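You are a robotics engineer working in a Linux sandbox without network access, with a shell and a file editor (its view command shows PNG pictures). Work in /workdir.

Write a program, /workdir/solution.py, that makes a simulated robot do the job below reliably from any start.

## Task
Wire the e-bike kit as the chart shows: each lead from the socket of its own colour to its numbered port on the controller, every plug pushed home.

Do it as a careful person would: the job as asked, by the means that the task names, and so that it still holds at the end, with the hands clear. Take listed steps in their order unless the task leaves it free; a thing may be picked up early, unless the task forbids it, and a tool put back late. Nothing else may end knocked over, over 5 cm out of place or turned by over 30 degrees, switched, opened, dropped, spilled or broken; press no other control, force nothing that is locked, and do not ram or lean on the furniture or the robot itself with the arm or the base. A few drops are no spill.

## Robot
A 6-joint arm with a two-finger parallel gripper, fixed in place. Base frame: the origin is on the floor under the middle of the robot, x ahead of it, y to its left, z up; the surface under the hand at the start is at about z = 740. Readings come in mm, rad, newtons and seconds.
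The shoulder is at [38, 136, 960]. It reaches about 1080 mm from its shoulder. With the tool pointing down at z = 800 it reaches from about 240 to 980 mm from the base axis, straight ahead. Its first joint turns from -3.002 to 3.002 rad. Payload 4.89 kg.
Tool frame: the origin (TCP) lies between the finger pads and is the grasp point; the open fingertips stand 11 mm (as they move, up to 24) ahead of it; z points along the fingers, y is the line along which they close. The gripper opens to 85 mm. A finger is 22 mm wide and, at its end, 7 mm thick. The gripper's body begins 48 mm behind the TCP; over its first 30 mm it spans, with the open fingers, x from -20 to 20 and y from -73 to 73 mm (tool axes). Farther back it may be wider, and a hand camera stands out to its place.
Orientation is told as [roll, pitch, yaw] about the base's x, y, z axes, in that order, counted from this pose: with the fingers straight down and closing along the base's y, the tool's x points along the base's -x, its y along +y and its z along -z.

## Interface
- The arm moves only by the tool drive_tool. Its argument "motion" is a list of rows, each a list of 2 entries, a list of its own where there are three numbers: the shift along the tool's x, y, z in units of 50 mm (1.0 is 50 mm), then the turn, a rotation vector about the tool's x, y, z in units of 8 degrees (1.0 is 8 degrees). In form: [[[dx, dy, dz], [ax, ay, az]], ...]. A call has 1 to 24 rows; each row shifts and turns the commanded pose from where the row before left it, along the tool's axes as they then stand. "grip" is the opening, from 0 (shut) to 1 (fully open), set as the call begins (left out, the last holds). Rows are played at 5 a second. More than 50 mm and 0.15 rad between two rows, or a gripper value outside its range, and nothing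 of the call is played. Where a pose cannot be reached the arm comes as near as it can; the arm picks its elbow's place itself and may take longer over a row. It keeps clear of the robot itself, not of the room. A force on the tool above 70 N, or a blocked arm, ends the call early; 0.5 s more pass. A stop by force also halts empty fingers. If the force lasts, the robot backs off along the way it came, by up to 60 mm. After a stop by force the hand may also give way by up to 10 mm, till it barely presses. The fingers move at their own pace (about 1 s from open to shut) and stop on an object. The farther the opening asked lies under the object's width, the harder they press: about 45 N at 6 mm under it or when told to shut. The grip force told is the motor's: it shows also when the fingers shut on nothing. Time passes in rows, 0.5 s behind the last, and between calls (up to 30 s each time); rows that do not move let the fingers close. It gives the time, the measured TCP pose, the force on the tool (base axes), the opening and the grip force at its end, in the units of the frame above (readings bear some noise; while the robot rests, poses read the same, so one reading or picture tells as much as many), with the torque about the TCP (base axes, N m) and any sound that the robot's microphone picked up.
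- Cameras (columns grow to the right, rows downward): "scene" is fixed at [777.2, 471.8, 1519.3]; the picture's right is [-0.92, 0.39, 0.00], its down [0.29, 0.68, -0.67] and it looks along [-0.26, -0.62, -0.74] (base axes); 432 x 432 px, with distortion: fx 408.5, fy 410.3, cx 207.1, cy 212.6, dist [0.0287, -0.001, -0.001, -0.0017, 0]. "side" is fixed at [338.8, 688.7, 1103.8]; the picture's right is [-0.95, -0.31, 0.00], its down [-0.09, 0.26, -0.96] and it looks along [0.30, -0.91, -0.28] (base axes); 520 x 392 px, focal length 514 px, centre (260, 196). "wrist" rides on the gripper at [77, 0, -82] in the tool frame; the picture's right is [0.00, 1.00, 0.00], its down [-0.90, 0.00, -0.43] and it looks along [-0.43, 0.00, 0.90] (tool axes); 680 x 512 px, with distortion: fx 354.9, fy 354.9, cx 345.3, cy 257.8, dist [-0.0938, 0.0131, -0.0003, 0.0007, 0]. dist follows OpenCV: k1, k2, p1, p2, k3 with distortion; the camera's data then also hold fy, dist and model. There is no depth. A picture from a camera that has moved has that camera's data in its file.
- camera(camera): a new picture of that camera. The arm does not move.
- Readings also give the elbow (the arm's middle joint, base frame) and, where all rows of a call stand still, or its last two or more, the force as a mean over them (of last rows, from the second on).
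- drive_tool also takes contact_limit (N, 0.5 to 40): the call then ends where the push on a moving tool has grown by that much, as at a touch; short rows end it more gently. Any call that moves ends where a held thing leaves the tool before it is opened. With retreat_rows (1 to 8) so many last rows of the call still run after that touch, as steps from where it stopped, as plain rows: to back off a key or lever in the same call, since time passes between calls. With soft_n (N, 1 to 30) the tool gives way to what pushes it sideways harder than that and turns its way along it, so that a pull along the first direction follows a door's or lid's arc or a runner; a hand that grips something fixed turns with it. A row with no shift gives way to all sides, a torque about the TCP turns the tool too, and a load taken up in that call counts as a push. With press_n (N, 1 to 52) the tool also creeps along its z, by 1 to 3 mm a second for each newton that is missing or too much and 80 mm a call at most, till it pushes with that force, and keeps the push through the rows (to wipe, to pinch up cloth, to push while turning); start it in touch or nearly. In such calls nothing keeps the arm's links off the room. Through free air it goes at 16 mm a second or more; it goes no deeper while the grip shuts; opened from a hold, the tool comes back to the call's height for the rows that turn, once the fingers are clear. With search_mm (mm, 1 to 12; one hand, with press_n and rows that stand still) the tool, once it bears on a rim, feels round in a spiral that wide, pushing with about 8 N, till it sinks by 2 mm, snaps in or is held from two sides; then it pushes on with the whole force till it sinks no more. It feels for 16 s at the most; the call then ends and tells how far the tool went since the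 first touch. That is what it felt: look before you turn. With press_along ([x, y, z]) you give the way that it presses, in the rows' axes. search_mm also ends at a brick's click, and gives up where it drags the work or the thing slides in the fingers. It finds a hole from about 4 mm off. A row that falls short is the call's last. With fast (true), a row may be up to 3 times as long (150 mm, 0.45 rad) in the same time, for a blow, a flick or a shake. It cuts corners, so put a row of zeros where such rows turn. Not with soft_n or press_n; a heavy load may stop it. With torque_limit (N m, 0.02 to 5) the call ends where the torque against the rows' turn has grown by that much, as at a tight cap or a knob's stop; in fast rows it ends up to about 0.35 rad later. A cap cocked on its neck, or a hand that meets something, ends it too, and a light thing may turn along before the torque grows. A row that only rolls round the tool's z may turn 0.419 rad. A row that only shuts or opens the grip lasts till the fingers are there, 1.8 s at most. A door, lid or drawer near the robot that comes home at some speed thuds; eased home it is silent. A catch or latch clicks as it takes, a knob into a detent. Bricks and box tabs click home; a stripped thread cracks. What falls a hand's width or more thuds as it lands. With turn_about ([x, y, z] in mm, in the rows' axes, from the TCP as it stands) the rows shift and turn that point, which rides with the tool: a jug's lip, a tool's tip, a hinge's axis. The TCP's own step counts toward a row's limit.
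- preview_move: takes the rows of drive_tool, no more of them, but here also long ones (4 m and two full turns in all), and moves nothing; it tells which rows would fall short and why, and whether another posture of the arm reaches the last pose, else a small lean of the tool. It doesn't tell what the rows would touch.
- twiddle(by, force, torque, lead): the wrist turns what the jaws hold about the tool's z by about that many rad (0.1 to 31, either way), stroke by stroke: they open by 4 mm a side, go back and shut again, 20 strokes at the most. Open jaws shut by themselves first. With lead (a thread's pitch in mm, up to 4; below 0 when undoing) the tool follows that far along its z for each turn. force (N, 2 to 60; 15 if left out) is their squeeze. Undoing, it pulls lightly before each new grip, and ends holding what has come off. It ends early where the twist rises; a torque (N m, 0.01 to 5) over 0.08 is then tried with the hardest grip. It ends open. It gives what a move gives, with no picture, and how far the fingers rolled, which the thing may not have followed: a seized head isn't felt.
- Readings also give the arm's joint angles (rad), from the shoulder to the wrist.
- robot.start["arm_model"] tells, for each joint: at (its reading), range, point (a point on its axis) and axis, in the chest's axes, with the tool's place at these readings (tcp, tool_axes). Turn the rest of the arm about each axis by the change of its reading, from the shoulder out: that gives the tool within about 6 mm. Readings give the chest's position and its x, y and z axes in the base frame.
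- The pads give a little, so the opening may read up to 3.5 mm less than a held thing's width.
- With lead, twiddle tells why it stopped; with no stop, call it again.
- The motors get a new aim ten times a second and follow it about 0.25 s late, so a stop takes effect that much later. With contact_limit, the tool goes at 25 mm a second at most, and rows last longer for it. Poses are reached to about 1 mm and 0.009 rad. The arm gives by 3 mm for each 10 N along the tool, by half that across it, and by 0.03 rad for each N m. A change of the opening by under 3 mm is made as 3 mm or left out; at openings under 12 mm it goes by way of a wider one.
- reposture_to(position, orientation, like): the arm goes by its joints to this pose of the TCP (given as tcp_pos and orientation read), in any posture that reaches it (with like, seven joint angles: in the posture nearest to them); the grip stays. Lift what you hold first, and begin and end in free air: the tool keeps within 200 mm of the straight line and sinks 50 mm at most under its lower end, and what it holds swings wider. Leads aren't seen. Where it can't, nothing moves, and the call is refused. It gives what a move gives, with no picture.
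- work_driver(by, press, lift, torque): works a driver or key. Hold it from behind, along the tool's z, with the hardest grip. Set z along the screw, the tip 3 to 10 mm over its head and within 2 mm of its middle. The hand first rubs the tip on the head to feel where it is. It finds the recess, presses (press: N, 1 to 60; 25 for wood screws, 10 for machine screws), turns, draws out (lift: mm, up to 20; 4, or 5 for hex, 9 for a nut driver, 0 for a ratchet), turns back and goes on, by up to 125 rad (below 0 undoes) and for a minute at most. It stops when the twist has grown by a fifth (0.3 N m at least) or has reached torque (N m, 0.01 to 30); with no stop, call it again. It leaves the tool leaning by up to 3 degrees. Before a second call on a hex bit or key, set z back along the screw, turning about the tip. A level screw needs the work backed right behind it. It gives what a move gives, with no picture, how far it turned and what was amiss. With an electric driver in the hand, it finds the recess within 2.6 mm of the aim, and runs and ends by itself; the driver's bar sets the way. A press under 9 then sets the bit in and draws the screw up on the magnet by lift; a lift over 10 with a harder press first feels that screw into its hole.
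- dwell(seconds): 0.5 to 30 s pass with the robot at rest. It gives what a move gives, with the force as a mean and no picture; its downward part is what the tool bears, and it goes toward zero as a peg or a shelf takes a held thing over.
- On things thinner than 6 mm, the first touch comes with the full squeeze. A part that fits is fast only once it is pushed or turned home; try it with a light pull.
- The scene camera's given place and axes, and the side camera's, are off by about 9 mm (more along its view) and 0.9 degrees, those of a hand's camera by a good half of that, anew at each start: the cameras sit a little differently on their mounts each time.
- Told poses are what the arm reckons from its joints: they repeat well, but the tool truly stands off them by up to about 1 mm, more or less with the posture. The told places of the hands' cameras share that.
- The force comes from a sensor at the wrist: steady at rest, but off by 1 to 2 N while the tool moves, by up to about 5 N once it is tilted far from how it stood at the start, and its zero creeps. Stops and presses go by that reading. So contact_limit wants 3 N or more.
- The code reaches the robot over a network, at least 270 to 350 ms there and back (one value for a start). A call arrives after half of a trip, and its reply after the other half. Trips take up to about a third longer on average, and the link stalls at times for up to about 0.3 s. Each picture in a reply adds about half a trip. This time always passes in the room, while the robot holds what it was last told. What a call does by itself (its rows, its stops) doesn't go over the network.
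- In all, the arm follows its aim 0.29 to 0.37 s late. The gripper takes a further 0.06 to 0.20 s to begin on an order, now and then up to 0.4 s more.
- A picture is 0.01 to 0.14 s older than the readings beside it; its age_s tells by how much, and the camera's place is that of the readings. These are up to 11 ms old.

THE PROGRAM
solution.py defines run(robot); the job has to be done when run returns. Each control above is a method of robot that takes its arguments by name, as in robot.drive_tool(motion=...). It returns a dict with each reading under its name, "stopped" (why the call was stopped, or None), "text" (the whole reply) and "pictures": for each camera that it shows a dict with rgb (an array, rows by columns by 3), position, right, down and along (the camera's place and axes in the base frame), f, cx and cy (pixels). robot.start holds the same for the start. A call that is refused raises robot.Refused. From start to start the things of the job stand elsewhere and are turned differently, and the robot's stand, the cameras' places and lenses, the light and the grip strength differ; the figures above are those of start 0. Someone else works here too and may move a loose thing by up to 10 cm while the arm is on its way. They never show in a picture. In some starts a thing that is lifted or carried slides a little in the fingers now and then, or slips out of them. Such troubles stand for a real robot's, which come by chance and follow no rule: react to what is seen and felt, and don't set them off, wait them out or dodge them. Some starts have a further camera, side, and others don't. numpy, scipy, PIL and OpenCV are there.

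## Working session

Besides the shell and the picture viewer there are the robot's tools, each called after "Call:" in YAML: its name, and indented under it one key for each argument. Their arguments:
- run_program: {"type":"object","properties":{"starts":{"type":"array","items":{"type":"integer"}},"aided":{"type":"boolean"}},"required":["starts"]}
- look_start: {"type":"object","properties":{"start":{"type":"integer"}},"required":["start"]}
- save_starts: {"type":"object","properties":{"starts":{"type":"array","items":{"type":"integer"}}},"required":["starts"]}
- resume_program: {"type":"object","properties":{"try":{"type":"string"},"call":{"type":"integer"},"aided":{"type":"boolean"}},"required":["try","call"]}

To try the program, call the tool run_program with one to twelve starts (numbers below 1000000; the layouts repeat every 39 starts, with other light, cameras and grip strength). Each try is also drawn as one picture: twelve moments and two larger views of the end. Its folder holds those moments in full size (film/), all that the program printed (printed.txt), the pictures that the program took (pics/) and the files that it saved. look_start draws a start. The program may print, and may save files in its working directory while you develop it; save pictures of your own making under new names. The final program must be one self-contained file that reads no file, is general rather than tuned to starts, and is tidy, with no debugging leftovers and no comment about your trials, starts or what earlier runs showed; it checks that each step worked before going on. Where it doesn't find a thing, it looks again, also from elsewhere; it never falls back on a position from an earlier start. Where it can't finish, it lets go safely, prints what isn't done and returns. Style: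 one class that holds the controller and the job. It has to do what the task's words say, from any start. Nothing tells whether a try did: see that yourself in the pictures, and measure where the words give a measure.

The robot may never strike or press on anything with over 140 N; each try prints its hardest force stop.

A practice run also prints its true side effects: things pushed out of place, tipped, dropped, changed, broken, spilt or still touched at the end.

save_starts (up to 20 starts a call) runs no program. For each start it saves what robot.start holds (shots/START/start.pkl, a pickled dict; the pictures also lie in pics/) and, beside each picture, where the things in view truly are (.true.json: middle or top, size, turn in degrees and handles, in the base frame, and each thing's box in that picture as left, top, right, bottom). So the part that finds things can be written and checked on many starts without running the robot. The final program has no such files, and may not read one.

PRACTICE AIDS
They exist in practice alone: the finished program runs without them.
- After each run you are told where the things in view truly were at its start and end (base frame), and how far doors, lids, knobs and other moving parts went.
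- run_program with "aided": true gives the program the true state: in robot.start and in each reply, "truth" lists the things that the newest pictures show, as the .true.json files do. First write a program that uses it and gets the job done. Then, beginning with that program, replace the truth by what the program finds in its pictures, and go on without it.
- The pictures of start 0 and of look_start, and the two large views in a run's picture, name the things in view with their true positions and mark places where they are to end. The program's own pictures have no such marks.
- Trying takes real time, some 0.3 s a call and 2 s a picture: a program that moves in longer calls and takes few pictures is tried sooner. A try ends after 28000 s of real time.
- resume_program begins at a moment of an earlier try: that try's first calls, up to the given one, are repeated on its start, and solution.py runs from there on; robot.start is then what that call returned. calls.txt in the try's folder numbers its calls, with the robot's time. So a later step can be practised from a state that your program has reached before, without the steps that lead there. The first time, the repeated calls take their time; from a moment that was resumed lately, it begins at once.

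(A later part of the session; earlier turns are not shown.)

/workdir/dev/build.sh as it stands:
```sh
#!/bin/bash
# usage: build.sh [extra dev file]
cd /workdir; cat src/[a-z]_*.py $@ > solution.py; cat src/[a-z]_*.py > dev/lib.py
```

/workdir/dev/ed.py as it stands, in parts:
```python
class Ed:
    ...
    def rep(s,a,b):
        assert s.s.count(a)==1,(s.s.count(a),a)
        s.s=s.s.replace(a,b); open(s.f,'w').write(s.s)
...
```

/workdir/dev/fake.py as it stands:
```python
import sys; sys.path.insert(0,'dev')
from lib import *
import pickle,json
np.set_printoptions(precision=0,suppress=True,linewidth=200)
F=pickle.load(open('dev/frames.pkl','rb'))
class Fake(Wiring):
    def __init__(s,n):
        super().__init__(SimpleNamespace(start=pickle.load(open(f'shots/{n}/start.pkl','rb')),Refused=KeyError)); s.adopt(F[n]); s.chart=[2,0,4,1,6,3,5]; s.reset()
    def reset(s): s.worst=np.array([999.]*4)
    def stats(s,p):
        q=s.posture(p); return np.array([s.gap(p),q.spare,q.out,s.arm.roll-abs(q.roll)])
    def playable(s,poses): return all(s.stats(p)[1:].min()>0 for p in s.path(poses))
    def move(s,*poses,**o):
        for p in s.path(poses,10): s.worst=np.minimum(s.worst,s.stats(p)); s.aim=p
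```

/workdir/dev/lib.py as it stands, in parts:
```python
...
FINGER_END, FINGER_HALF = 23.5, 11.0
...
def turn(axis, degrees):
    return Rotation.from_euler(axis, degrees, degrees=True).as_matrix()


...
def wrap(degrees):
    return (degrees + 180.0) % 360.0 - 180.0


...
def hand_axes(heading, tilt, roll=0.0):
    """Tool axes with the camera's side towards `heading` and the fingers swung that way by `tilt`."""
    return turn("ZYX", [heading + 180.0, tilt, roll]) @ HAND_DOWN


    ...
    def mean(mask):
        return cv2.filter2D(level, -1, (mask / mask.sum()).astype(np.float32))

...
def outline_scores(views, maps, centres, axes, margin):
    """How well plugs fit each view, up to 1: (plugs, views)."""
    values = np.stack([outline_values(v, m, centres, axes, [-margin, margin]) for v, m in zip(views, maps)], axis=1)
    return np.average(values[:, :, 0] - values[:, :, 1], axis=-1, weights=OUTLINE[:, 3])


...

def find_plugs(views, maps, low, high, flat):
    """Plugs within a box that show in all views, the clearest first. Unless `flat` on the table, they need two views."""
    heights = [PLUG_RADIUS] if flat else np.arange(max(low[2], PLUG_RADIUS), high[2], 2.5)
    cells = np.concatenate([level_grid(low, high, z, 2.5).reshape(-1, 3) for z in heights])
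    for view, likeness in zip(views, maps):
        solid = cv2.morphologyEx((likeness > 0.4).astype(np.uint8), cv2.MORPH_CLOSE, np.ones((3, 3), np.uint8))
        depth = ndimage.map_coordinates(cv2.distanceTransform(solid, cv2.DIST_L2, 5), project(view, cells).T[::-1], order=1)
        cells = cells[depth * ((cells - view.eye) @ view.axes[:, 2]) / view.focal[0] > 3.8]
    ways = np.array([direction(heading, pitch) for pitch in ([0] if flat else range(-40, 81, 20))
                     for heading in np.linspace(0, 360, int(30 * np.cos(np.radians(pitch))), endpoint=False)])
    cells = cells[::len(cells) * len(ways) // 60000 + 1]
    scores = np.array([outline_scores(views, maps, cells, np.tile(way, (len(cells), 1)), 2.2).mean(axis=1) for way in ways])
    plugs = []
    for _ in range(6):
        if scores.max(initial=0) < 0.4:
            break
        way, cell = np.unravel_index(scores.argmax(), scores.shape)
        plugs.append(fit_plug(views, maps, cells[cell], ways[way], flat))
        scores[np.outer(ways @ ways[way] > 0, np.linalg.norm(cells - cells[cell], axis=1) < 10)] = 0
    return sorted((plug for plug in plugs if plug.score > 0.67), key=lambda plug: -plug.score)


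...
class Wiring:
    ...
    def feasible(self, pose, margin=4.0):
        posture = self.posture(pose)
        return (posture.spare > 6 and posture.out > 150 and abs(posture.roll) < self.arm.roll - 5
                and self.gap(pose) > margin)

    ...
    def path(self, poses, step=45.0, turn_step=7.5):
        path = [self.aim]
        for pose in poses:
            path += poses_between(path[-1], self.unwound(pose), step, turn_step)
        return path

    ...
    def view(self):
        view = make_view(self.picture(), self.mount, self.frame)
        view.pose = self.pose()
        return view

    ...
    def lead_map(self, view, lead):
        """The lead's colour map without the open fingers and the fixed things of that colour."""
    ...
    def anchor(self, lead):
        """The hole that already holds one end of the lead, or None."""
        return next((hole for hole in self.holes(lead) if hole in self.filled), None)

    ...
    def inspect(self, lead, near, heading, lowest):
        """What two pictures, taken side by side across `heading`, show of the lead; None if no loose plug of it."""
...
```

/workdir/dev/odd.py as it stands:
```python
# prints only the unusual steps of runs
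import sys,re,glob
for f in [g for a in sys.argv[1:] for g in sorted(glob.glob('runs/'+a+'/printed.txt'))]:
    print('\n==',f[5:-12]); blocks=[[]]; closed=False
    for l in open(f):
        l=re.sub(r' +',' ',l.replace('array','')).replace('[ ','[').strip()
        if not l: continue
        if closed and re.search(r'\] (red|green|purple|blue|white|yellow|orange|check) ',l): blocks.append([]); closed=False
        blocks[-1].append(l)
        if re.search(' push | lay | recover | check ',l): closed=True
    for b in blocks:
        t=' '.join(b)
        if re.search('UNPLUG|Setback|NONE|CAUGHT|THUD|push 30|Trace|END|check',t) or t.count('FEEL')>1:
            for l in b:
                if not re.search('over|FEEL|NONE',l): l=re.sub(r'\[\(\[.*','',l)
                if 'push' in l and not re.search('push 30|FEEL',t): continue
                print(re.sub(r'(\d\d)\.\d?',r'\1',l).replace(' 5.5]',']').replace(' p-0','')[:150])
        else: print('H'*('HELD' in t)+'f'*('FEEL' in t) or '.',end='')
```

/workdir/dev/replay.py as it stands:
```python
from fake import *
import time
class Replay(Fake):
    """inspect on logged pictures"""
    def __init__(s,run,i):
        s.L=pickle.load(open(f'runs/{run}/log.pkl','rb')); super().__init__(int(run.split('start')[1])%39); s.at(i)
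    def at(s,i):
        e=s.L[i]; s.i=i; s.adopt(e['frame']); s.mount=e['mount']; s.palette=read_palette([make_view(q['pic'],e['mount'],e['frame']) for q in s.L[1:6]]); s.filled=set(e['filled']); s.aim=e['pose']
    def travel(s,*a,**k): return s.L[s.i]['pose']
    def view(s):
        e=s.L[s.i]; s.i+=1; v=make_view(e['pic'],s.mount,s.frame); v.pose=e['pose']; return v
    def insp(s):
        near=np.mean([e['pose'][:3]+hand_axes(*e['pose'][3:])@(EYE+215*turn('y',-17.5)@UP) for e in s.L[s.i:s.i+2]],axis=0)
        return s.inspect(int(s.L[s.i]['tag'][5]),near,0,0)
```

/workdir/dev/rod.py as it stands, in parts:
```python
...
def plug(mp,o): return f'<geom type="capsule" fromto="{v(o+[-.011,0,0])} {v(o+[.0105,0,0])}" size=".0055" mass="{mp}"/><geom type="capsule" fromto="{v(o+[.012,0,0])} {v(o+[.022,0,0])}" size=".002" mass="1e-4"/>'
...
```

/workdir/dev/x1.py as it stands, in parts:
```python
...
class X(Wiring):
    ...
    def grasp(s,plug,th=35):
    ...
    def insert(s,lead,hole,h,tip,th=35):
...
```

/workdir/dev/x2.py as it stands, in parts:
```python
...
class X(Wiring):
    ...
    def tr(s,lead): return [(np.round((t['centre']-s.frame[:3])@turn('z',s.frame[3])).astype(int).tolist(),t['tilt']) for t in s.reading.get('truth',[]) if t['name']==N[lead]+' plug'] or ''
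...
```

```bash
cd /workdir && python3 dev/odd.py '021_start56' | cut -c1-190 | sed -n 22,200p; grep -n -A14 '^\[991' runs/021_start41/printed.txt | cut -c1-200
```

```text
H..[711 p55] blue [5.8 237] h-90 s1.00 c-1 [-33 237] h-89 s0.99 c1 21 
[728 p55] held [-34 252 72 270 55 -0. ] [8.5 0. 41] 35 11 c 1
[749 p55] DROP (3, 0, 1, 0.9) [-16 67 101 170 -35 0. ] 7.2
[750 p56] over 1 170 [([-24, 69, 68], 12), ([-123, -7, 11], 64)]
[756 p56] push 16 True depth -10 [5.3 -2.1] [-0.3, -1.0, 2.5] False 
[764 p56] FEEL 2.5 [0.5 2. 11 ] it sank and bears agai [([-28, 67, 59], 44), ([-119, -9, 12], 62)]
[764 p56] STOPTEXT stopped in row 5: it sank and bears again, or is held from two sides; the commanded pose is now the measured one {'still': 4, 'pres
[771 p56] push 21 True depth 14 [-0.3 -0.5] [0.0, -1.1, 1.7] False 
[773 p56] push 26 True depth 14 [-1.3 0.1] [-2.7, -0.8, 3.8] False 
[776 p56] push 30 True depth 13 [-1.1 0.3] [-3.1, -1.9, 5.4] False 
Setback: the plug did not go home.
[776 p57] recover [-16 63 71 169 -34 -0. ] 7.6
[779 p57] lay [-125 -60]
HH...[1176 p82] white [-127 -28 11 ] h-166 p24 s0.92 c1 7 
[1191 p82] held [-119 -26 79 194 30 0. ] [11 0. 40] 35 12 c -1
[1204 p82] DROP (4, 1, 0, 0.9) [107 -96 103 280 -35 0. ] 0.0
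[1206 p83] over 11 280 [([92, -84, 34], 15), ([-1, -95, 59], 1)]
Setback: the plug left the fingers.
[1206 p84] recover [107 -65 82 280 -35 0. ] 0.0
[1227 p86] white NONE [([92, -84, 34], 15), ([-1, -95, 59], 1)]
[1236 p88] white NONE [([92, -84, 34], 15), ([-1, -95, 59], 1)]
[1244 p90] white NONE [([92, -84, 34], 15), ([-1, -95, 59], 1)]
[1244 p90] UNPLUG 6
[1263 p91] out 11
[1263 p91] lay [-125 -60]
..[1410 p99] yellow [122 282] h-97 s0.96 c1 [161 278] h-97 s0.96 c-1 21
[1427 p99] held [125 299 71 263 55 0.3] [9.5 0. 43] 35 11 c 1
[1434 p99] THUD
[1435 p99] DROP (5, 0, 0, 0.5) [-66 299 335 198 10 0. ] 0.0
[1448 p100] over 3 170
Setback: the plug left the fingers.
[1448 p101] recover [-17 3.5 94 170 -35 -0.3] 0.0
Setback: the lead is not in sight.
[1498 p110] recover [-125 331 331 180 9.7 -0.2] 84
Setback: the lead is not in sight.
[1551 p119] recover [-126 331 331 179 9.6 0. ] 84
Setback: the lead is not in sight.
[1604 p128] recover [-125 331 331 179 9.5 0.1] 84
Setback: the lead is not in sight.
[1656 p137] recover [-125 332 331 179 9.5 -0.1] 84
[1686 p140] yellow [-6. 407 9.2] h-46 p17 s0.79 c-1 [-17 395] h-79 s0.74 c1 [18 0] 19
Setback: the fingers met something beside the plug.
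[1697 p141] recover [-13 415 36 314 38 -0.3] 19
[1717 p143] yellow [-18 395] h-79 s0.75 c1 [19 0] [-6. 407 9.1] h-45 p14 s0.79 c-1 19
Setback: the fingers met something beside the plug.
[1728 p144] recover [-11 413 36 315 32 0. ] 19
[1748 p146] yellow [-18 395] h-79 s0.78 c1 [19 0] [-6.7 407 10] h-46 p10 s0.77 c-1 16
Setback: the fingers met something beside the plug.
[1760 p147] recover [-16 416 35 314 45 0.2] 19
[1781 p149] yellow [-18 394] h-79 s0.79 c1 [20 0] [-6.2 407 8.9] h-44 p15 s0.79 c-1 17
Setback: the fingers met something beside the plug.
[1793 p150] recover [-13 416 35 304 40 0.3] 23
[1812 p152] yellow [-18 394] h-79 s0.79 c1 [20 0] [-6.8 407 9.6] h-45 p11 s0.78 c-1 17
Setback: the fingers met something beside the plug.
[1824 p153] recover [-14 417 35 302 44 -0.2] 22
[1844 p155] yellow [-18 394] h-79 s0.79 c1 [20 0] [-6.5 407 9.5] h-45 p11 s0.79 c-1 15
Setback: the fingers met something beside the plug.
[1856 p156] recover [-17 415 35 327 43 0.5] 22
[1876 p158] yellow [-18 394] h-79 s0.80 c1 [20 0] [-6.7 407 9.8] h-45 p11 s0.79 c-1 15
Setback: the fingers met something beside the plug.
[1888 p159] recover [-13 412 36 327 36 0. ] 22
.[1975 p164] orange [-154 23 9.1] h177 p17 s0.99 c-1 14
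[1991 p164] held [-143 22 76 176 38 0. ] [11 0. 40] 34 11 c -1
[2000 p164] DROP (6, 1, 0, 0.6) [54 -137 243 260 10 0. ] 0.0
[2004 p165] over 13 260
Setback: the plug left the fingers.
[2004 p166] recover [103 -169 83 260 -34 0. ] 0.0
[2024 p168] orange NONE
[2033 p170] orange NONE
[2040 p172] orange NONE
[2040 p172] UNPLUG 5
[2060 p173] out 11
[2060 p173] lay [-125 -60]
.[2175 p180] orange [-83 -0.4 13] h132 p33 s0.95 c-1 19
[2190 p182] orange [-83 -0.7 14] h132 p33 s0.99 c-1 29
[2209 p182] held [-79 -5.2 84 132 22 0. ] [12 0. 40 ] 34 12 c -1
[2220 p183] over 13 260
[2226 p183] push 16 True depth 5.4 [-0.9 -0.9] [-3.6, -2.0, -2.1] False
[2228 p183] push 21 True depth 6.0 [-0.4 -0.9] [-3.3, -3.4, -2.8] False
[2231 p183] push 26 True depth 7.7 [-0.7 -1.3] [-4.6, -4.0, 1.4] False
[2234 p183] push 30 True depth 8.2 [-0.5 -1.1] [-3.7, -2.7, -0.4] False
Setback: the plug did not go home.
[2234 p184] recover [102 -169 65 259 -34 -0. ] 11
[2236 p184] lay [-125 -60]
Trace LIMIT
[2261 p184] END 11
86:[991 p71] over 10 255 [([104, 0, 64], 2), ([-1, 63, 59], 0)]
87-[996 p71]   push 16 True depth 7.9 [-0.4 -0.3] [2.4, -1.6, -7.6] True [([104, -2, 49], 3), ([-1, 63, 59], 0)]
88-[999 p71]   push 21 True depth 9.3 [ 0.  -0.3] [1.2, -0.3, 2.0] False [([104, -2, 47], 3), ([-1, 63, 59], 0)]
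89-Setback: the lead is not in sight.
90-[1054 p80] recover [-122.7  333.5  329.6  179.6    9.9   -0.4] 85.2
91-[1110 p88] white [259.9 251.8   5.5] h-90 p-0 s0.85 c-1 [219.8 251.6   5.5] h-89 p-0 s0.82 c1 21  [([220, 250, 5], 90), ([260, 250, 5], 90)]
92-[1127 p88] held [260.7 268.1  73.  270.4  54.9   0.2] [ 9.2  0.  42.7] 35.1 11.5 c -1
93-[1145 p88] DROP (4, 0, 1, 0.7) [ -68.2 -102.8  106.1  211.8  -35.1    0. ] 0.0
94-[1148 p89] over 6 190 [([-151, -29, 5], 90), ([-100, -82, 5], 90)]
95-Setback: the plug left the fingers.
96-[1148 p90] recover [-15.7 -99.1  93.6 189.8 -35.3   0.1] 0.0
97-[1178 p93] white [-99.2 -80.5   5.5] h-72 p-0 s0.89 c-1 [-149.1  -28.2    5.5] h-159 p-0 s0.76 c1 19  [([-151, -29, 5], 90), ([-100, -82, 5], 90)]
98-[1203 p93] held [-103.9  -65.9   72.9  288.4   54.8   -0.1] [ 8.7  0.  42. ] 35.2 11.5 c -1
99-[1216 p94] over 6 190 [([-87, -57, 12], 62), ([0, -97, 76], 1)]
100-[1222 p94]   push 16 True depth 9.0 [-0.5  0. ] [-0.1, 0.3, -8.2] True [([-86, -58, 12], 61), ([-1, -97, 60], 0)]
```

```bash
cd /workdir && cat dev/pics.py; python3 dev/pics.py 4 0.6 021_start41:71,77,80,85,86,87 021_start56:101,138,139,140,143,146
```

```text
# pics.py cols scale run:i ...
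import sys,pickle,cv2,numpy as np
L=[];c=int(sys.argv[1]);sc=float(sys.argv[2]);C={}
for a in sys.argv[3:]:
    r,ii=a.split(':')
    if r not in C: C={r:pickle.load(open(f'runs/{r}/log.pkl','rb'))}
    for i in ii.split(','):
        e=C[r][int(i)]; z=cv2.resize(e['pic']['rgb'][...,::-1],None,fx=sc,fy=sc,interpolation=cv2.INTER_AREA)
        cv2.putText(z,f"{r} {i} {e['tag']}",(4,14),0,.5,(0,255,255),1); L.append(z)
while len(L)%c: L.append(L[0]*0)
cv2.imwrite('dev/m.png',np.vstack([np.hstack(L[i:i+c]) for i in range(0,len(L),c)]))
```

View /workdir/dev/m.png

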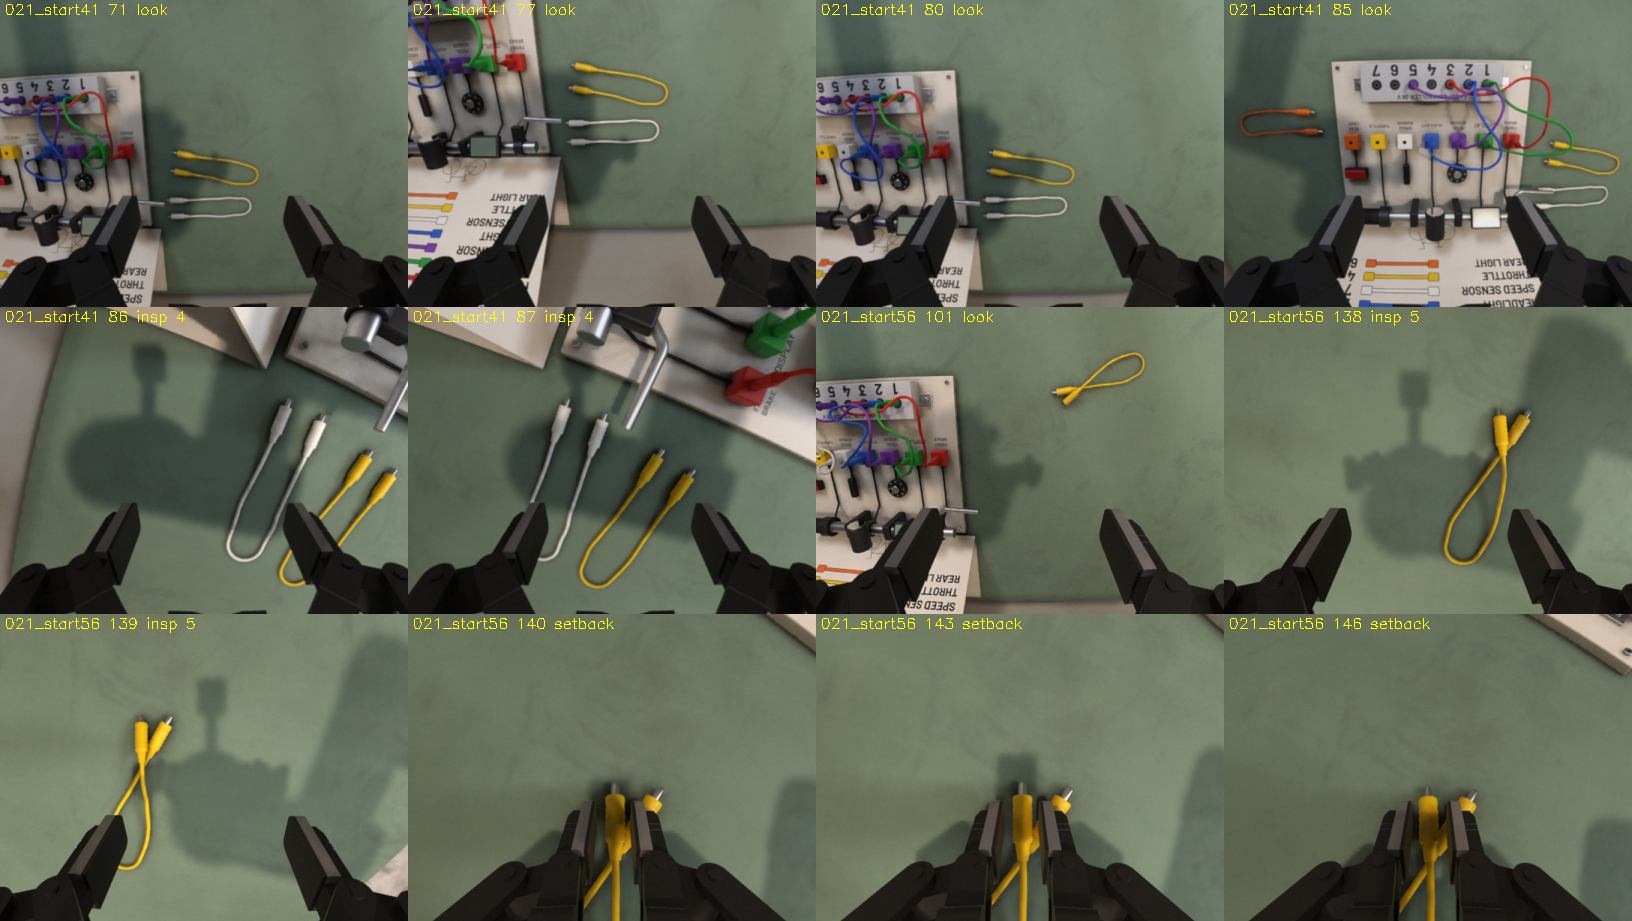

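```bash
cd /workdir && cat dev/t_map.py dev/t_all.py dev/ed.py
```

```text
from replay import *
R=[]
for a in sys.argv[1:]:
    run,i=a.split(':'); i=int(i); w=Replay(run,i); lead=int(w.L[i]['tag'][5]); S=w.insp(); w.at(i); V=[w.view(),w.view()]
    print(a,[(p.centre,int(p.heading),int(p.pitch),round(float(p.score),2)) for p in S.plugs] if S else None)
    c=S.plugs[0].centre; row=[]
    for v in V:
        u=project(v,c); m=(np.repeat(w.lead_map(v,lead)[...,None],3,2)*255).astype(np.uint8)
        for im in (v.rgb[...,::-1],m):
            z=cv2.resize(cv2.getRectSubPix(np.ascontiguousarray(im),(200,200),tuple(map(float,u))),None,fx=2,fy=2)
            for p in S.plugs:
                q=((project(v,p.centre+np.outer([-24,24],p.axis))-u+100)*2).astype(int); cv2.line(z,tuple(q[0]),tuple(q[1]),(0,0,255),1)
            row.append(z)
    R.append(np.hstack(row))
cv2.imwrite('dev/m.png',np.vstack(R))
# re-inspect logged pictures, compare with truth
from replay import *
import glob
N='red green purple blue white yellow orange'.split()
for f in [g for a in sys.argv[1:] for g in sorted(glob.glob('runs/'+a))]:
    w=Replay(f[5:],8); I=[i for i,e in enumerate(w.L) if e['tag'].startswith('insp')][::2]; print(f,end=' '); E=[]
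    for i in I:
        w.at(i); lead=int(w.L[i]['tag'][5]); S=w.insp(); fr=w.frame
        T=[(np.array(t['centre'])-[*fr[:2],740])@turn('z',fr[3]) for t in w.L[i+1]['truth'] or [] if t['name']==N[lead]+' plug']
        if not S: print(f'[{i} NONE]',end=''); continue
        whole=w.anchor(lead) is None
        if whole and (len(S.plugs)<2 or not all(p.flat for p in S.plugs)) or not whole and S.plugs[0].flat: print(f'[{i} odd]',[(p.centre,round(p.pitch),round(float(p.score),2)) for p in S.plugs],end='')
        for p in S.plugs:
            if T:
                d=min(np.linalg.norm(p.centre-t) for t in T); E.append(d)
                if d>3: print(f'[{i} {N[lead]} {d:.0f}]',end='')
    print(' mean err %.1f'%np.mean(E))
class Ed:
    def __init__(s,f): s.f='/workdir/src/'+f+'.py' if '/' not in f else f; s.s=open(s.f).read()
    def rep(s,a,b):
        assert s.s.count(a)==1,(s.s.count(a),a)
        s.s=s.s.replace(a,b); open(s.f,'w').write(s.s)
    def between(s,a,b,new):
        i=s.s.index(a); j=s.s.index(b,i) if b else len(s.s)
        s.s=s.s[:i]+new+s.s[j:]; open(s.f,'w').write(s.s)
```

```bash
cd /workdir && cat dev/replay.py; cat > dev/t_look.py <<'E'
from replay import *
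import lib,inspect
src=inspect.getsource(lib.find_plugs).replace('0.67','0.3').replace('< 0.4','< 0.25'); G=dict(vars(lib)); exec(src,G); fp=G['find_plugs']
R=[]
for a in sys.argv[1:]:
    run,ii,lead=a.split(':'); lead=int(lead)
    w=Replay(run,8)
    for i in map(int,ii.split(',')):
        w.at(i); v=w.view(); m=w.lead_map(v,lead)
        P=fp([v],[m],(-330,-600),(450,650),True); print(a,i,[(p.centre[:2],round(float(p.score),2)) for p in P])
        R.append(np.vstack([v.rgb[...,::-1],(np.repeat(m[...,None],3,2)*255).astype(np.uint8)]))
cv2.imwrite('dev/m.png',np.hstack(R))
E
python3 dev/t_look.py 021_start41:71,77:4 021_start56:101:5
```

```text
from fake import *
import time
class Replay(Fake):
    """inspect on logged pictures"""
    def __init__(s,run,i):
        s.L=pickle.load(open(f'runs/{run}/log.pkl','rb')); super().__init__(int(run.split('start')[1])%39); s.at(i)
    def at(s,i):
        e=s.L[i]; s.i=i; s.adopt(e['frame']); s.mount=e['mount']; s.palette=read_palette([make_view(q['pic'],e['mount'],e['frame']) for q in s.L[1:6]]); s.filled=set(e['filled']); s.aim=e['pose']
    def travel(s,*a,**k): return s.L[s.i]['pose']
    def view(s):
        e=s.L[s.i]; s.i+=1; v=make_view(e['pic'],s.mount,s.frame); v.pose=e['pose']; return v
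    def insp(s):
        near=np.mean([e['pose'][:3]+hand_axes(*e['pose'][3:])@(EYE+215*turn('y',-17.5)@UP) for e in s.L[s.i:s.i+2]],axis=0)
        return s.inspect(int(s.L[s.i]['tag'][5]),near,0,0)
021_start41:71,77:4 71 [(array([219., 246.]), 0.58), (array([221., 262.]), 0.49), (array([259., 258.]), 0.48), (array([259., 248.]), 0.47), (array([260., 255.]), 0.43), (array([219., 262.]), 0.39)]
021_start41:71,77:4 77 [(array([259., 245.]), 0.55), (array([220., 245.]), 0.5), (array([219., 258.]), 0.5), (array([261., 259.]), 0.48), (array([261., 261.]), 0.44), (array([219., 261.]), 0.4)]
021_start56:101:5 101 [(array([ -7., 408.]), 0.67), (array([-19., 396.]), 0.65), (array([-21., 409.]), 0.47), (array([-12., 404.]), 0.41), (array([-23., 423.]), 0.37), (array([-17., 414.]), 0.36)]
```

View /workdir/dev/m.png

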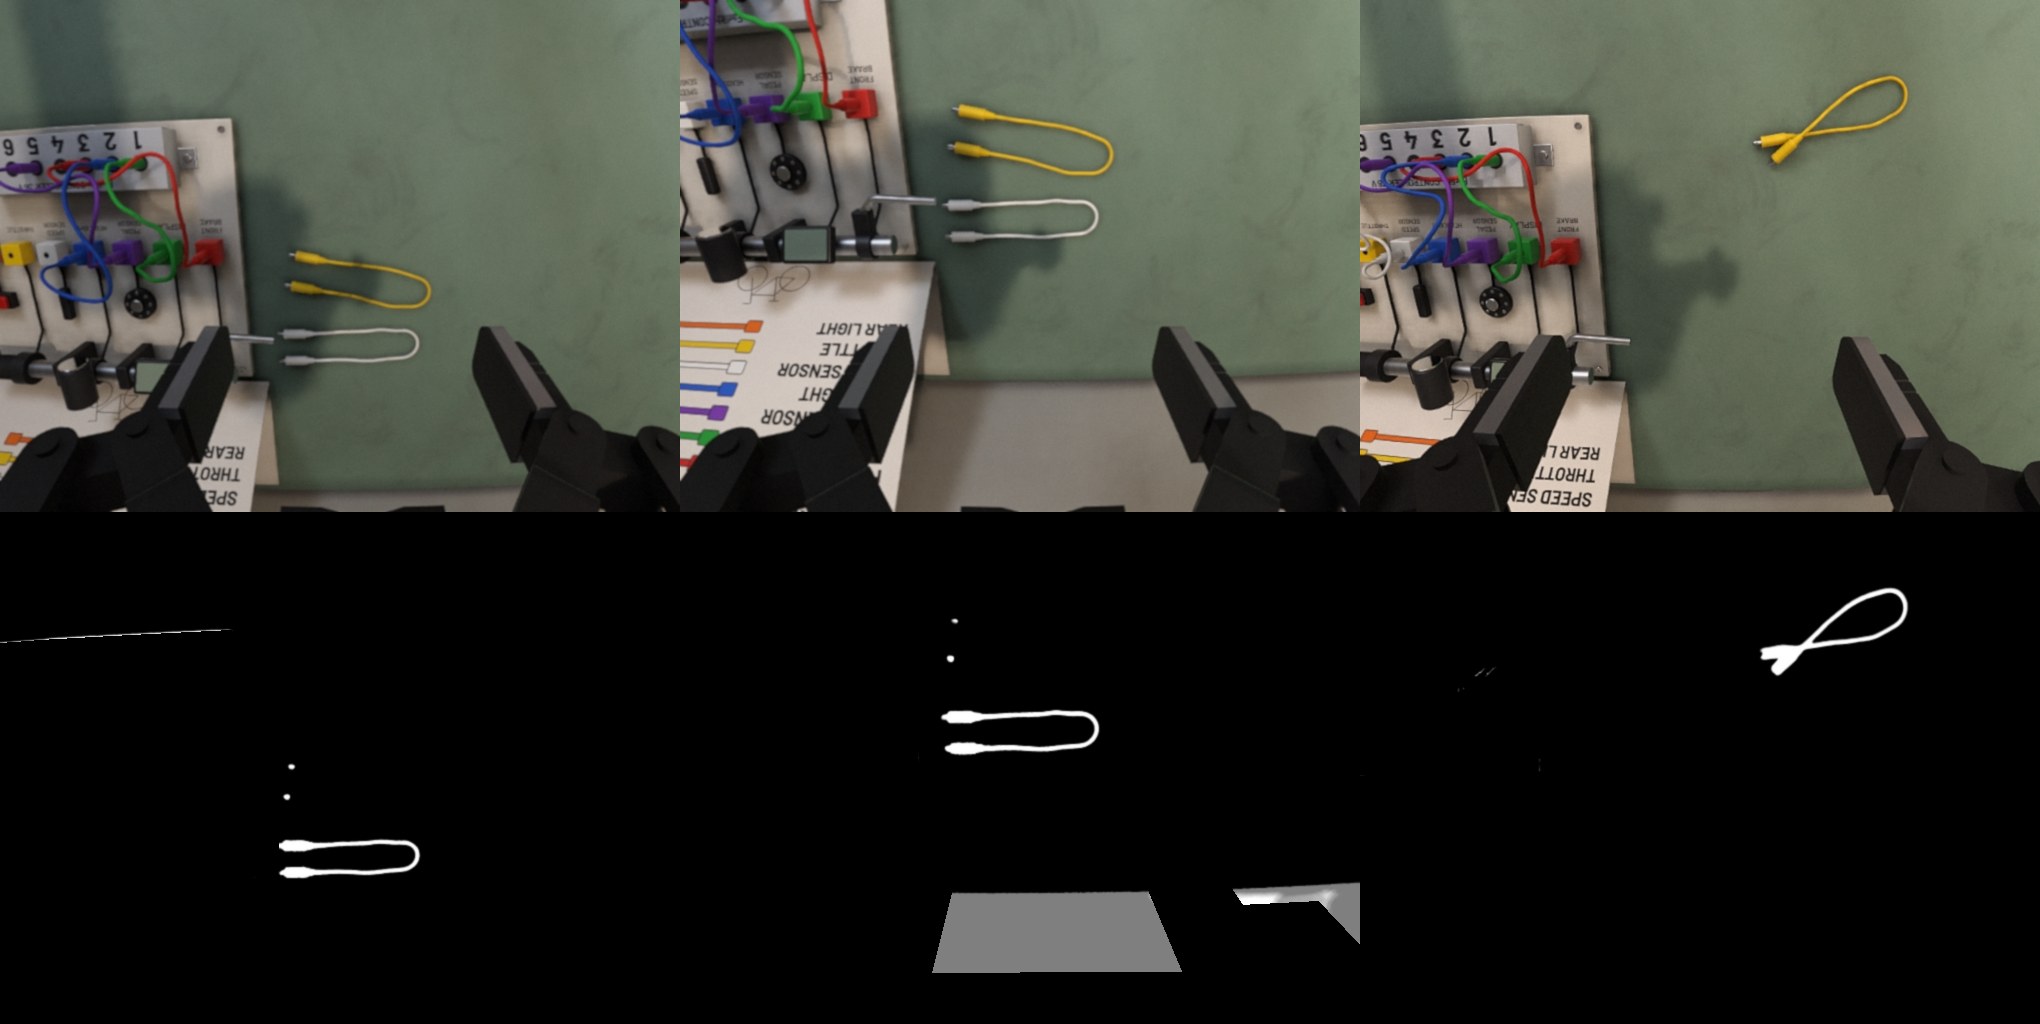

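```bash
cd /workdir && cat > dev/t_look2.py <<'E'
from replay import *
import lib,inspect,glob
src=inspect.getsource(lib.find_plugs).replace('0.67','0.2').replace('< 0.4','< 0.3'); G=dict(vars(lib)); exec(src,G); fp=G['find_plugs']
N='red green purple blue white yellow orange'.split()
for f in [g for a in sys.argv[1:] for g in sorted(glob.glob('runs/'+a))]:
    w=Replay(f[5:],8); tr={l:[] for l in range(5)}; fa={l:[] for l in range(5)}; c=[]
    for i,e in enumerate(w.L):
        if e['tag'] in('','look') and i>6:
            w.at(i); v=w.view(); fr=w.frame
            for lead in range(5):
                if w.anchor(lead) is not None: continue
                T=[(np.array(t['centre'])-[*fr[:2],740])@turn('z',fr[3]) for t in e['truth'] or [] if t['name']==N[lead]+' plug']
                m=w.lead_map(v,lead); P=fp([v],[m],(-330,-600),(450,650),True)
                S=[(round(float(p.score),2),round(float(outline_scores([v],[m],p.centre[None],p.axis[None],3).mean()),2),min([99]+[np.linalg.norm(p.centre-t) for t in T])) for p in P]
                t=[s[:2] for s in S if s[2]<40]; fl=[s[:2] for s in S if s[2]>=40]
                if t: tr[lead].append(max(t))
                elif fl: fa[lead].append(max(fl))
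    print(f[5:],'true',{N[l][0]:min(t) for l,t in tr.items() if t and min(t)[0]<.8},'false',{N[l][0]:max(t) for l,t in fa.items() if t})
E
python3 dev/t_look2.py '018_*' '019_*' '021_*'; grep -h '\] white \[' runs/01[89]_*/printed.txt | grep -o ' s[01]\.[0-9]*' | sort | uniq -c | head -12
```

```text
018_start1 true {'w': (0.73, 0.88)} false {'w': (0.27, 0.33)}
018_start13 true {'g': (0.78, 0.95), 'w': (0.63, 0.79)} false {'w': (0.49, 0.59)}
018_start20 true {'w': (0.63, 0.85)} false {'w': (0.65, 0.73)}
018_start26 true {'w': (0.71, 0.9)} false {}
018_start27 true {'g': (0.71, 0.9), 'w': (0.7, 0.86)} false {'w': (0.36, 0.42)}
018_start28 true {'g': (0.78, 0.96)} false {'w': (0.38, 0.43)}
018_start32 true {'g': (0.7, 0.91), 'w': (0.7, 0.9)} false {}
018_start6 true {'p': (0.75, 0.81), 'w': (0.68, 0.81)} false {'w': (0.28, 0.32)}
019_start1001 true {'w': (0.76, 0.94)} false {'w': (0.26, 0.32)}
019_start12012 true {'g': (0.66, 0.86), 'w': (0.64, 0.82)} false {'g': (0.41, 0.52), 'w': (0.56, 0.67)}
019_start2345 true {'g': (0.66, 0.85), 'w': (0.77, 0.88)} false {'p': (0.89, 0.98), 'w': (0.4, 0.47)}
019_start30303 true {'g': (0.67, 0.88), 'w': (0.75, 0.87)} false {'w': (0.27, 0.31)}
019_start45678 true {} false {'w': (0.46, 0.53)}
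019_start5170 true {'g': (0.72, 0.93), 'w': (0.72, 0.84)} false {'w': (0.3, 0.33)}
019_start7777 true {'w': (0.76, 0.86)} false {'w': (0.34, 0.41)}
019_start91234 true {'g': (0.79, 0.95), 'w': (0.68, 0.84)} false {'w': (0.29, 0.33)}
021_start41 true {'w': (0.55, 0.71)} false {'w': (0.49, 0.55)}
021_start42 true {'g': (0.72, 0.92), 'w': (0.79, 0.91)} false {'w': (0.29, 0.33)}
021_start43 true {'w': (0.75, 0.86)} false {'w': (0.43, 0.5)}
021_start56 true {'w': (0.63, 0.79)} false {'w': (0.5, 0.53)}
      2  s0.70
      2  s0.71
      1  s0.73
      2  s0.74
      1  s0.76
      2  s0.77
      2  s0.78
      1  s0.79
      3  s0.80
      6  s0.81
      3  s0.82
      4  s0.83
```

```bash
cd /workdir && cp -r src dev/src_021 && python3 - <<'E'
import sys; sys.path.insert(0,'dev')
from ed import Ed
e=Ed('b_see')
e.rep('''def outline_scores(views, maps, centres, axes, margin):
    """How well plugs fit each view, up to 1: (plugs, views)."""
''','''def outline_scores(views, maps, centres, axes, slack=0.0):
    """How well plugs fit each view, up to 1: (plugs, views). From farther off their edges may be more blurred."""
    margin = slack + np.interp(views[0].eye[2], (230, 400), (1.8, 3.0))
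''')
e.rep("centres, axes, 1.8).mean())","centres, axes).mean())")
e.rep("np.tile(way, (len(cells), 1)), 2.2)","np.tile(way, (len(cells), 1)), 0.4)")
e.rep("def find_plugs(views, maps, low, high, flat):","def find_plugs(views, maps, low, high, flat, least=0.67):")
e.rep("plug.score > 0.67)","plug.score > least)")
e=Ed('d_job')
e.rep("(450, 650), flat=True)","(450, 650), True, 0.58)")
e.rep("clutter * plug.flat, back)","clutter * (whole or plug.flat), back)")
e.rep("PIN_RADIUS) for plug in plugs if plug.flat]","PIN_RADIUS) for plug in plugs]")
e.rep('''        fresh = (grasp for grasp in grasps if self.feasible(grasp[1])
                 and not any(np.abs(wrap(grasp[1] - spoilt)).max() < 4 for spoilt in self.spoilt))
''','''        fresh = (grasp for grasp in grasps if self.untried(grasp[1]) and self.feasible(grasp[1]))
''')
e.rep('''    def take(self, lead, grasps, firmly):''','''    def untried(self, pose):
        """Whether a grasp is worth trying: it has not just failed, nor have two others with the fingertips there."""
        tips = [grasp[:3] + FINGER_END * hand_axes(*grasp[3:])[:, 2] for grasp in (*self.spoilt, pose)]
        near = [grasp for grasp, tip in zip(self.spoilt, tips) if np.linalg.norm(tip - tips[-1]) < 11]
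        return len(near) < 2 and not any(np.abs(wrap(pose - grasp)).max() < 4 for grasp in near)

    def take(self, lead, grasps, firmly):''')
e.rep("self.spoilt.pop()","self.spoilt.clear()")
e.rep("# the poses of grasps that did not work","# the poses of the grasps that failed since the last good one")
E
dev/build.sh dev/x2.py; grep -h '\] white \[' runs/01[89]_*/printed.txt | grep ' s0\.7' | cut -c1-150;  grep -l '\] white \[.* s0\.7' runs/01[89]_*/printed.txt; cat dev/t_cab.py dev/fake.py
```

```text
[734 p55] white [ -88.1 -419.8    5.5] h-98 p-0 s0.80 c-1 [21 21] [-174.3 -327.     5.5] h-136 p-0 s0.71 c1 19 [6] [([-174, -329, 6], 90), ([-88, -421
[784 p57] white [-93.2  -6.    5.5] h74 p-0 s0.81 c1 [-190.     7.8    5.5] h97 p-0 s0.77 c-1 18  [([-93, -6, 6], 90), ([-189, 8, 7], 86)]
[600 p39] white [   7.  -306.5    5.5] h102 p-0 s0.70 c1 19 [6] [([8, -307, 7], 82), ([-92, -391, 5], 90)]
[666 p43] white [   7.4 -306.8    5.5] h102 p-0 s0.73 c1 16 [6] [([8, -307, 7], 83), ([-91, -390, 5], 90)]
[724 p47] white [-182.    -9.1    5.5] h101 p-0 s0.86 c-1 [-92.   -5.7   5.5] h78 p-0 s0.74 c1 16  [([-93, -5, 7], 80), ([-182, -8, 5], 90)]
[548 p39] white [261.1 256.    5.5] h-81 p-0 s0.88 c-1 [221.5 250.4   5.5] h-81 p-0 s0.78 c1 20  [([222, 249, 6], 90), ([262, 255, 6], 90)]
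[715 p47] white [102.6 304.3   5.5] h-85 p-0 s0.86 c-1 [-30.5 358.1  13.1] h27 p-23 s0.74 c-1 18  [([-33, 361, 6], 90), ([104, 304, 7], 86)]
[674 p43] white [ -70.7 -297.6    5.5] h87 p-0 s0.78 c-1 [  14.2 -311.1    5.5] h72 p-0 s0.77 c1 18 [6] [([15, -311, 5], 88), ([-70, -297, 5], 90)]
[748 p49] white [ -70.5 -297.1    5.5] h87 p-0 s0.81 c-1 [  13.  -310.9    5.5] h69 p-0 s0.76 c1 [0 9] 19 [6] [([14, -311, 5], 89), ([-70, -297, 5], 9
[574 p37] white [268.4 277.7   5.5] h-109 p-0 s0.83 c-1 [247.4 289.4   5.5] h-104 p-0 s0.79 c1 20  [([248, 288, 6], 90), ([269, 277, 6], 90)]
[607 p39] white [240.9 234.4   5.5] h-115 p-0 s0.85 c-1 [205.6 253.4   5.5] h-116 p-0 s0.70 c1 21  [([206, 251, 5], 90), ([242, 234, 5], 90)]
[738 p43] white [-94.8  -4.8   5.5] h76 p-0 s0.88 c1 [-193.9  -11.2    5.5] h101 p-0 s0.71 c-1 19  [([-94, -5, 6], 89), ([-193, -11, 6], 90)]
runs/018_start20/printed.txt
runs/018_start26/printed.txt
runs/018_start27/printed.txt
runs/018_start32/printed.txt
runs/018_start6/printed.txt
runs/019_start45678/printed.txt
runs/019_start91234/printed.txt
from replay import *
for a in sys.argv[1:]:
    run,i=a.split(':'); w=Replay(run,int(i)); t=time.time(); S=w.insp(); print(a,[(p.centre,int(p.heading),round(float(p.score),2),list(p.lanes.values())) for p in S.plugs],S.covers,len(S.thin))
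    G=w.upright_grasps(S)
    for i,g in itertools.islice(((i,g) for i,g in enumerate(G) if w.feasible(g[1])),2): print('  ',i,g[1],g[2],w.stats(g[1]),bool(w.approach(*g[1:])),round(time.time()-t))
import sys; sys.path.insert(0,'dev')
from lib import *
import pickle,json
np.set_printoptions(precision=0,suppress=True,linewidth=200)
F=pickle.load(open('dev/frames.pkl','rb'))
class Fake(Wiring):
    def __init__(s,n):
        super().__init__(SimpleNamespace(start=pickle.load(open(f'shots/{n}/start.pkl','rb')),Refused=KeyError)); s.adopt(F[n]); s.chart=[2,0,4,1,6,3,5]; s.reset()
    def reset(s): s.worst=np.array([999.]*4)
    def stats(s,p):
        q=s.posture(p); return np.array([s.gap(p),q.spare,q.out,s.arm.roll-abs(q.roll)])
    def playable(s,poses): return all(s.stats(p)[1:].min()>0 for p in s.path(poses))
    def move(s,*poses,**o):
        for p in s.path(poses,10): s.worst=np.minimum(s.worst,s.stats(p)); s.aim=p
```

```bash
cd /workdir && python3 dev/t_map.py 019_start45678:37 019_start91234:41 018_start20:53 021_start41:86
```

```text
019_start45678:37 [(array([241., 234.,   6.]), -115, 0, 0.85), (array([205., 252.,   6.]), -115, 0, 0.75)]
019_start91234:41 [(array([-95.,  -5.,   6.]), 76, 0, 0.88), (array([-194.,  -11.,    6.]), 101, 0, 0.7)]
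018_start20:53 [(array([ -88., -420.,    6.]), -97, 0, 0.8), (array([-174., -327.,    6.]), -136, 0, 0.71)]
021_start41:86 [(array([260., 252.,   6.]), -89, 0, 0.85), (array([220., 252.,   6.]), -89, 0, 0.82)]
```

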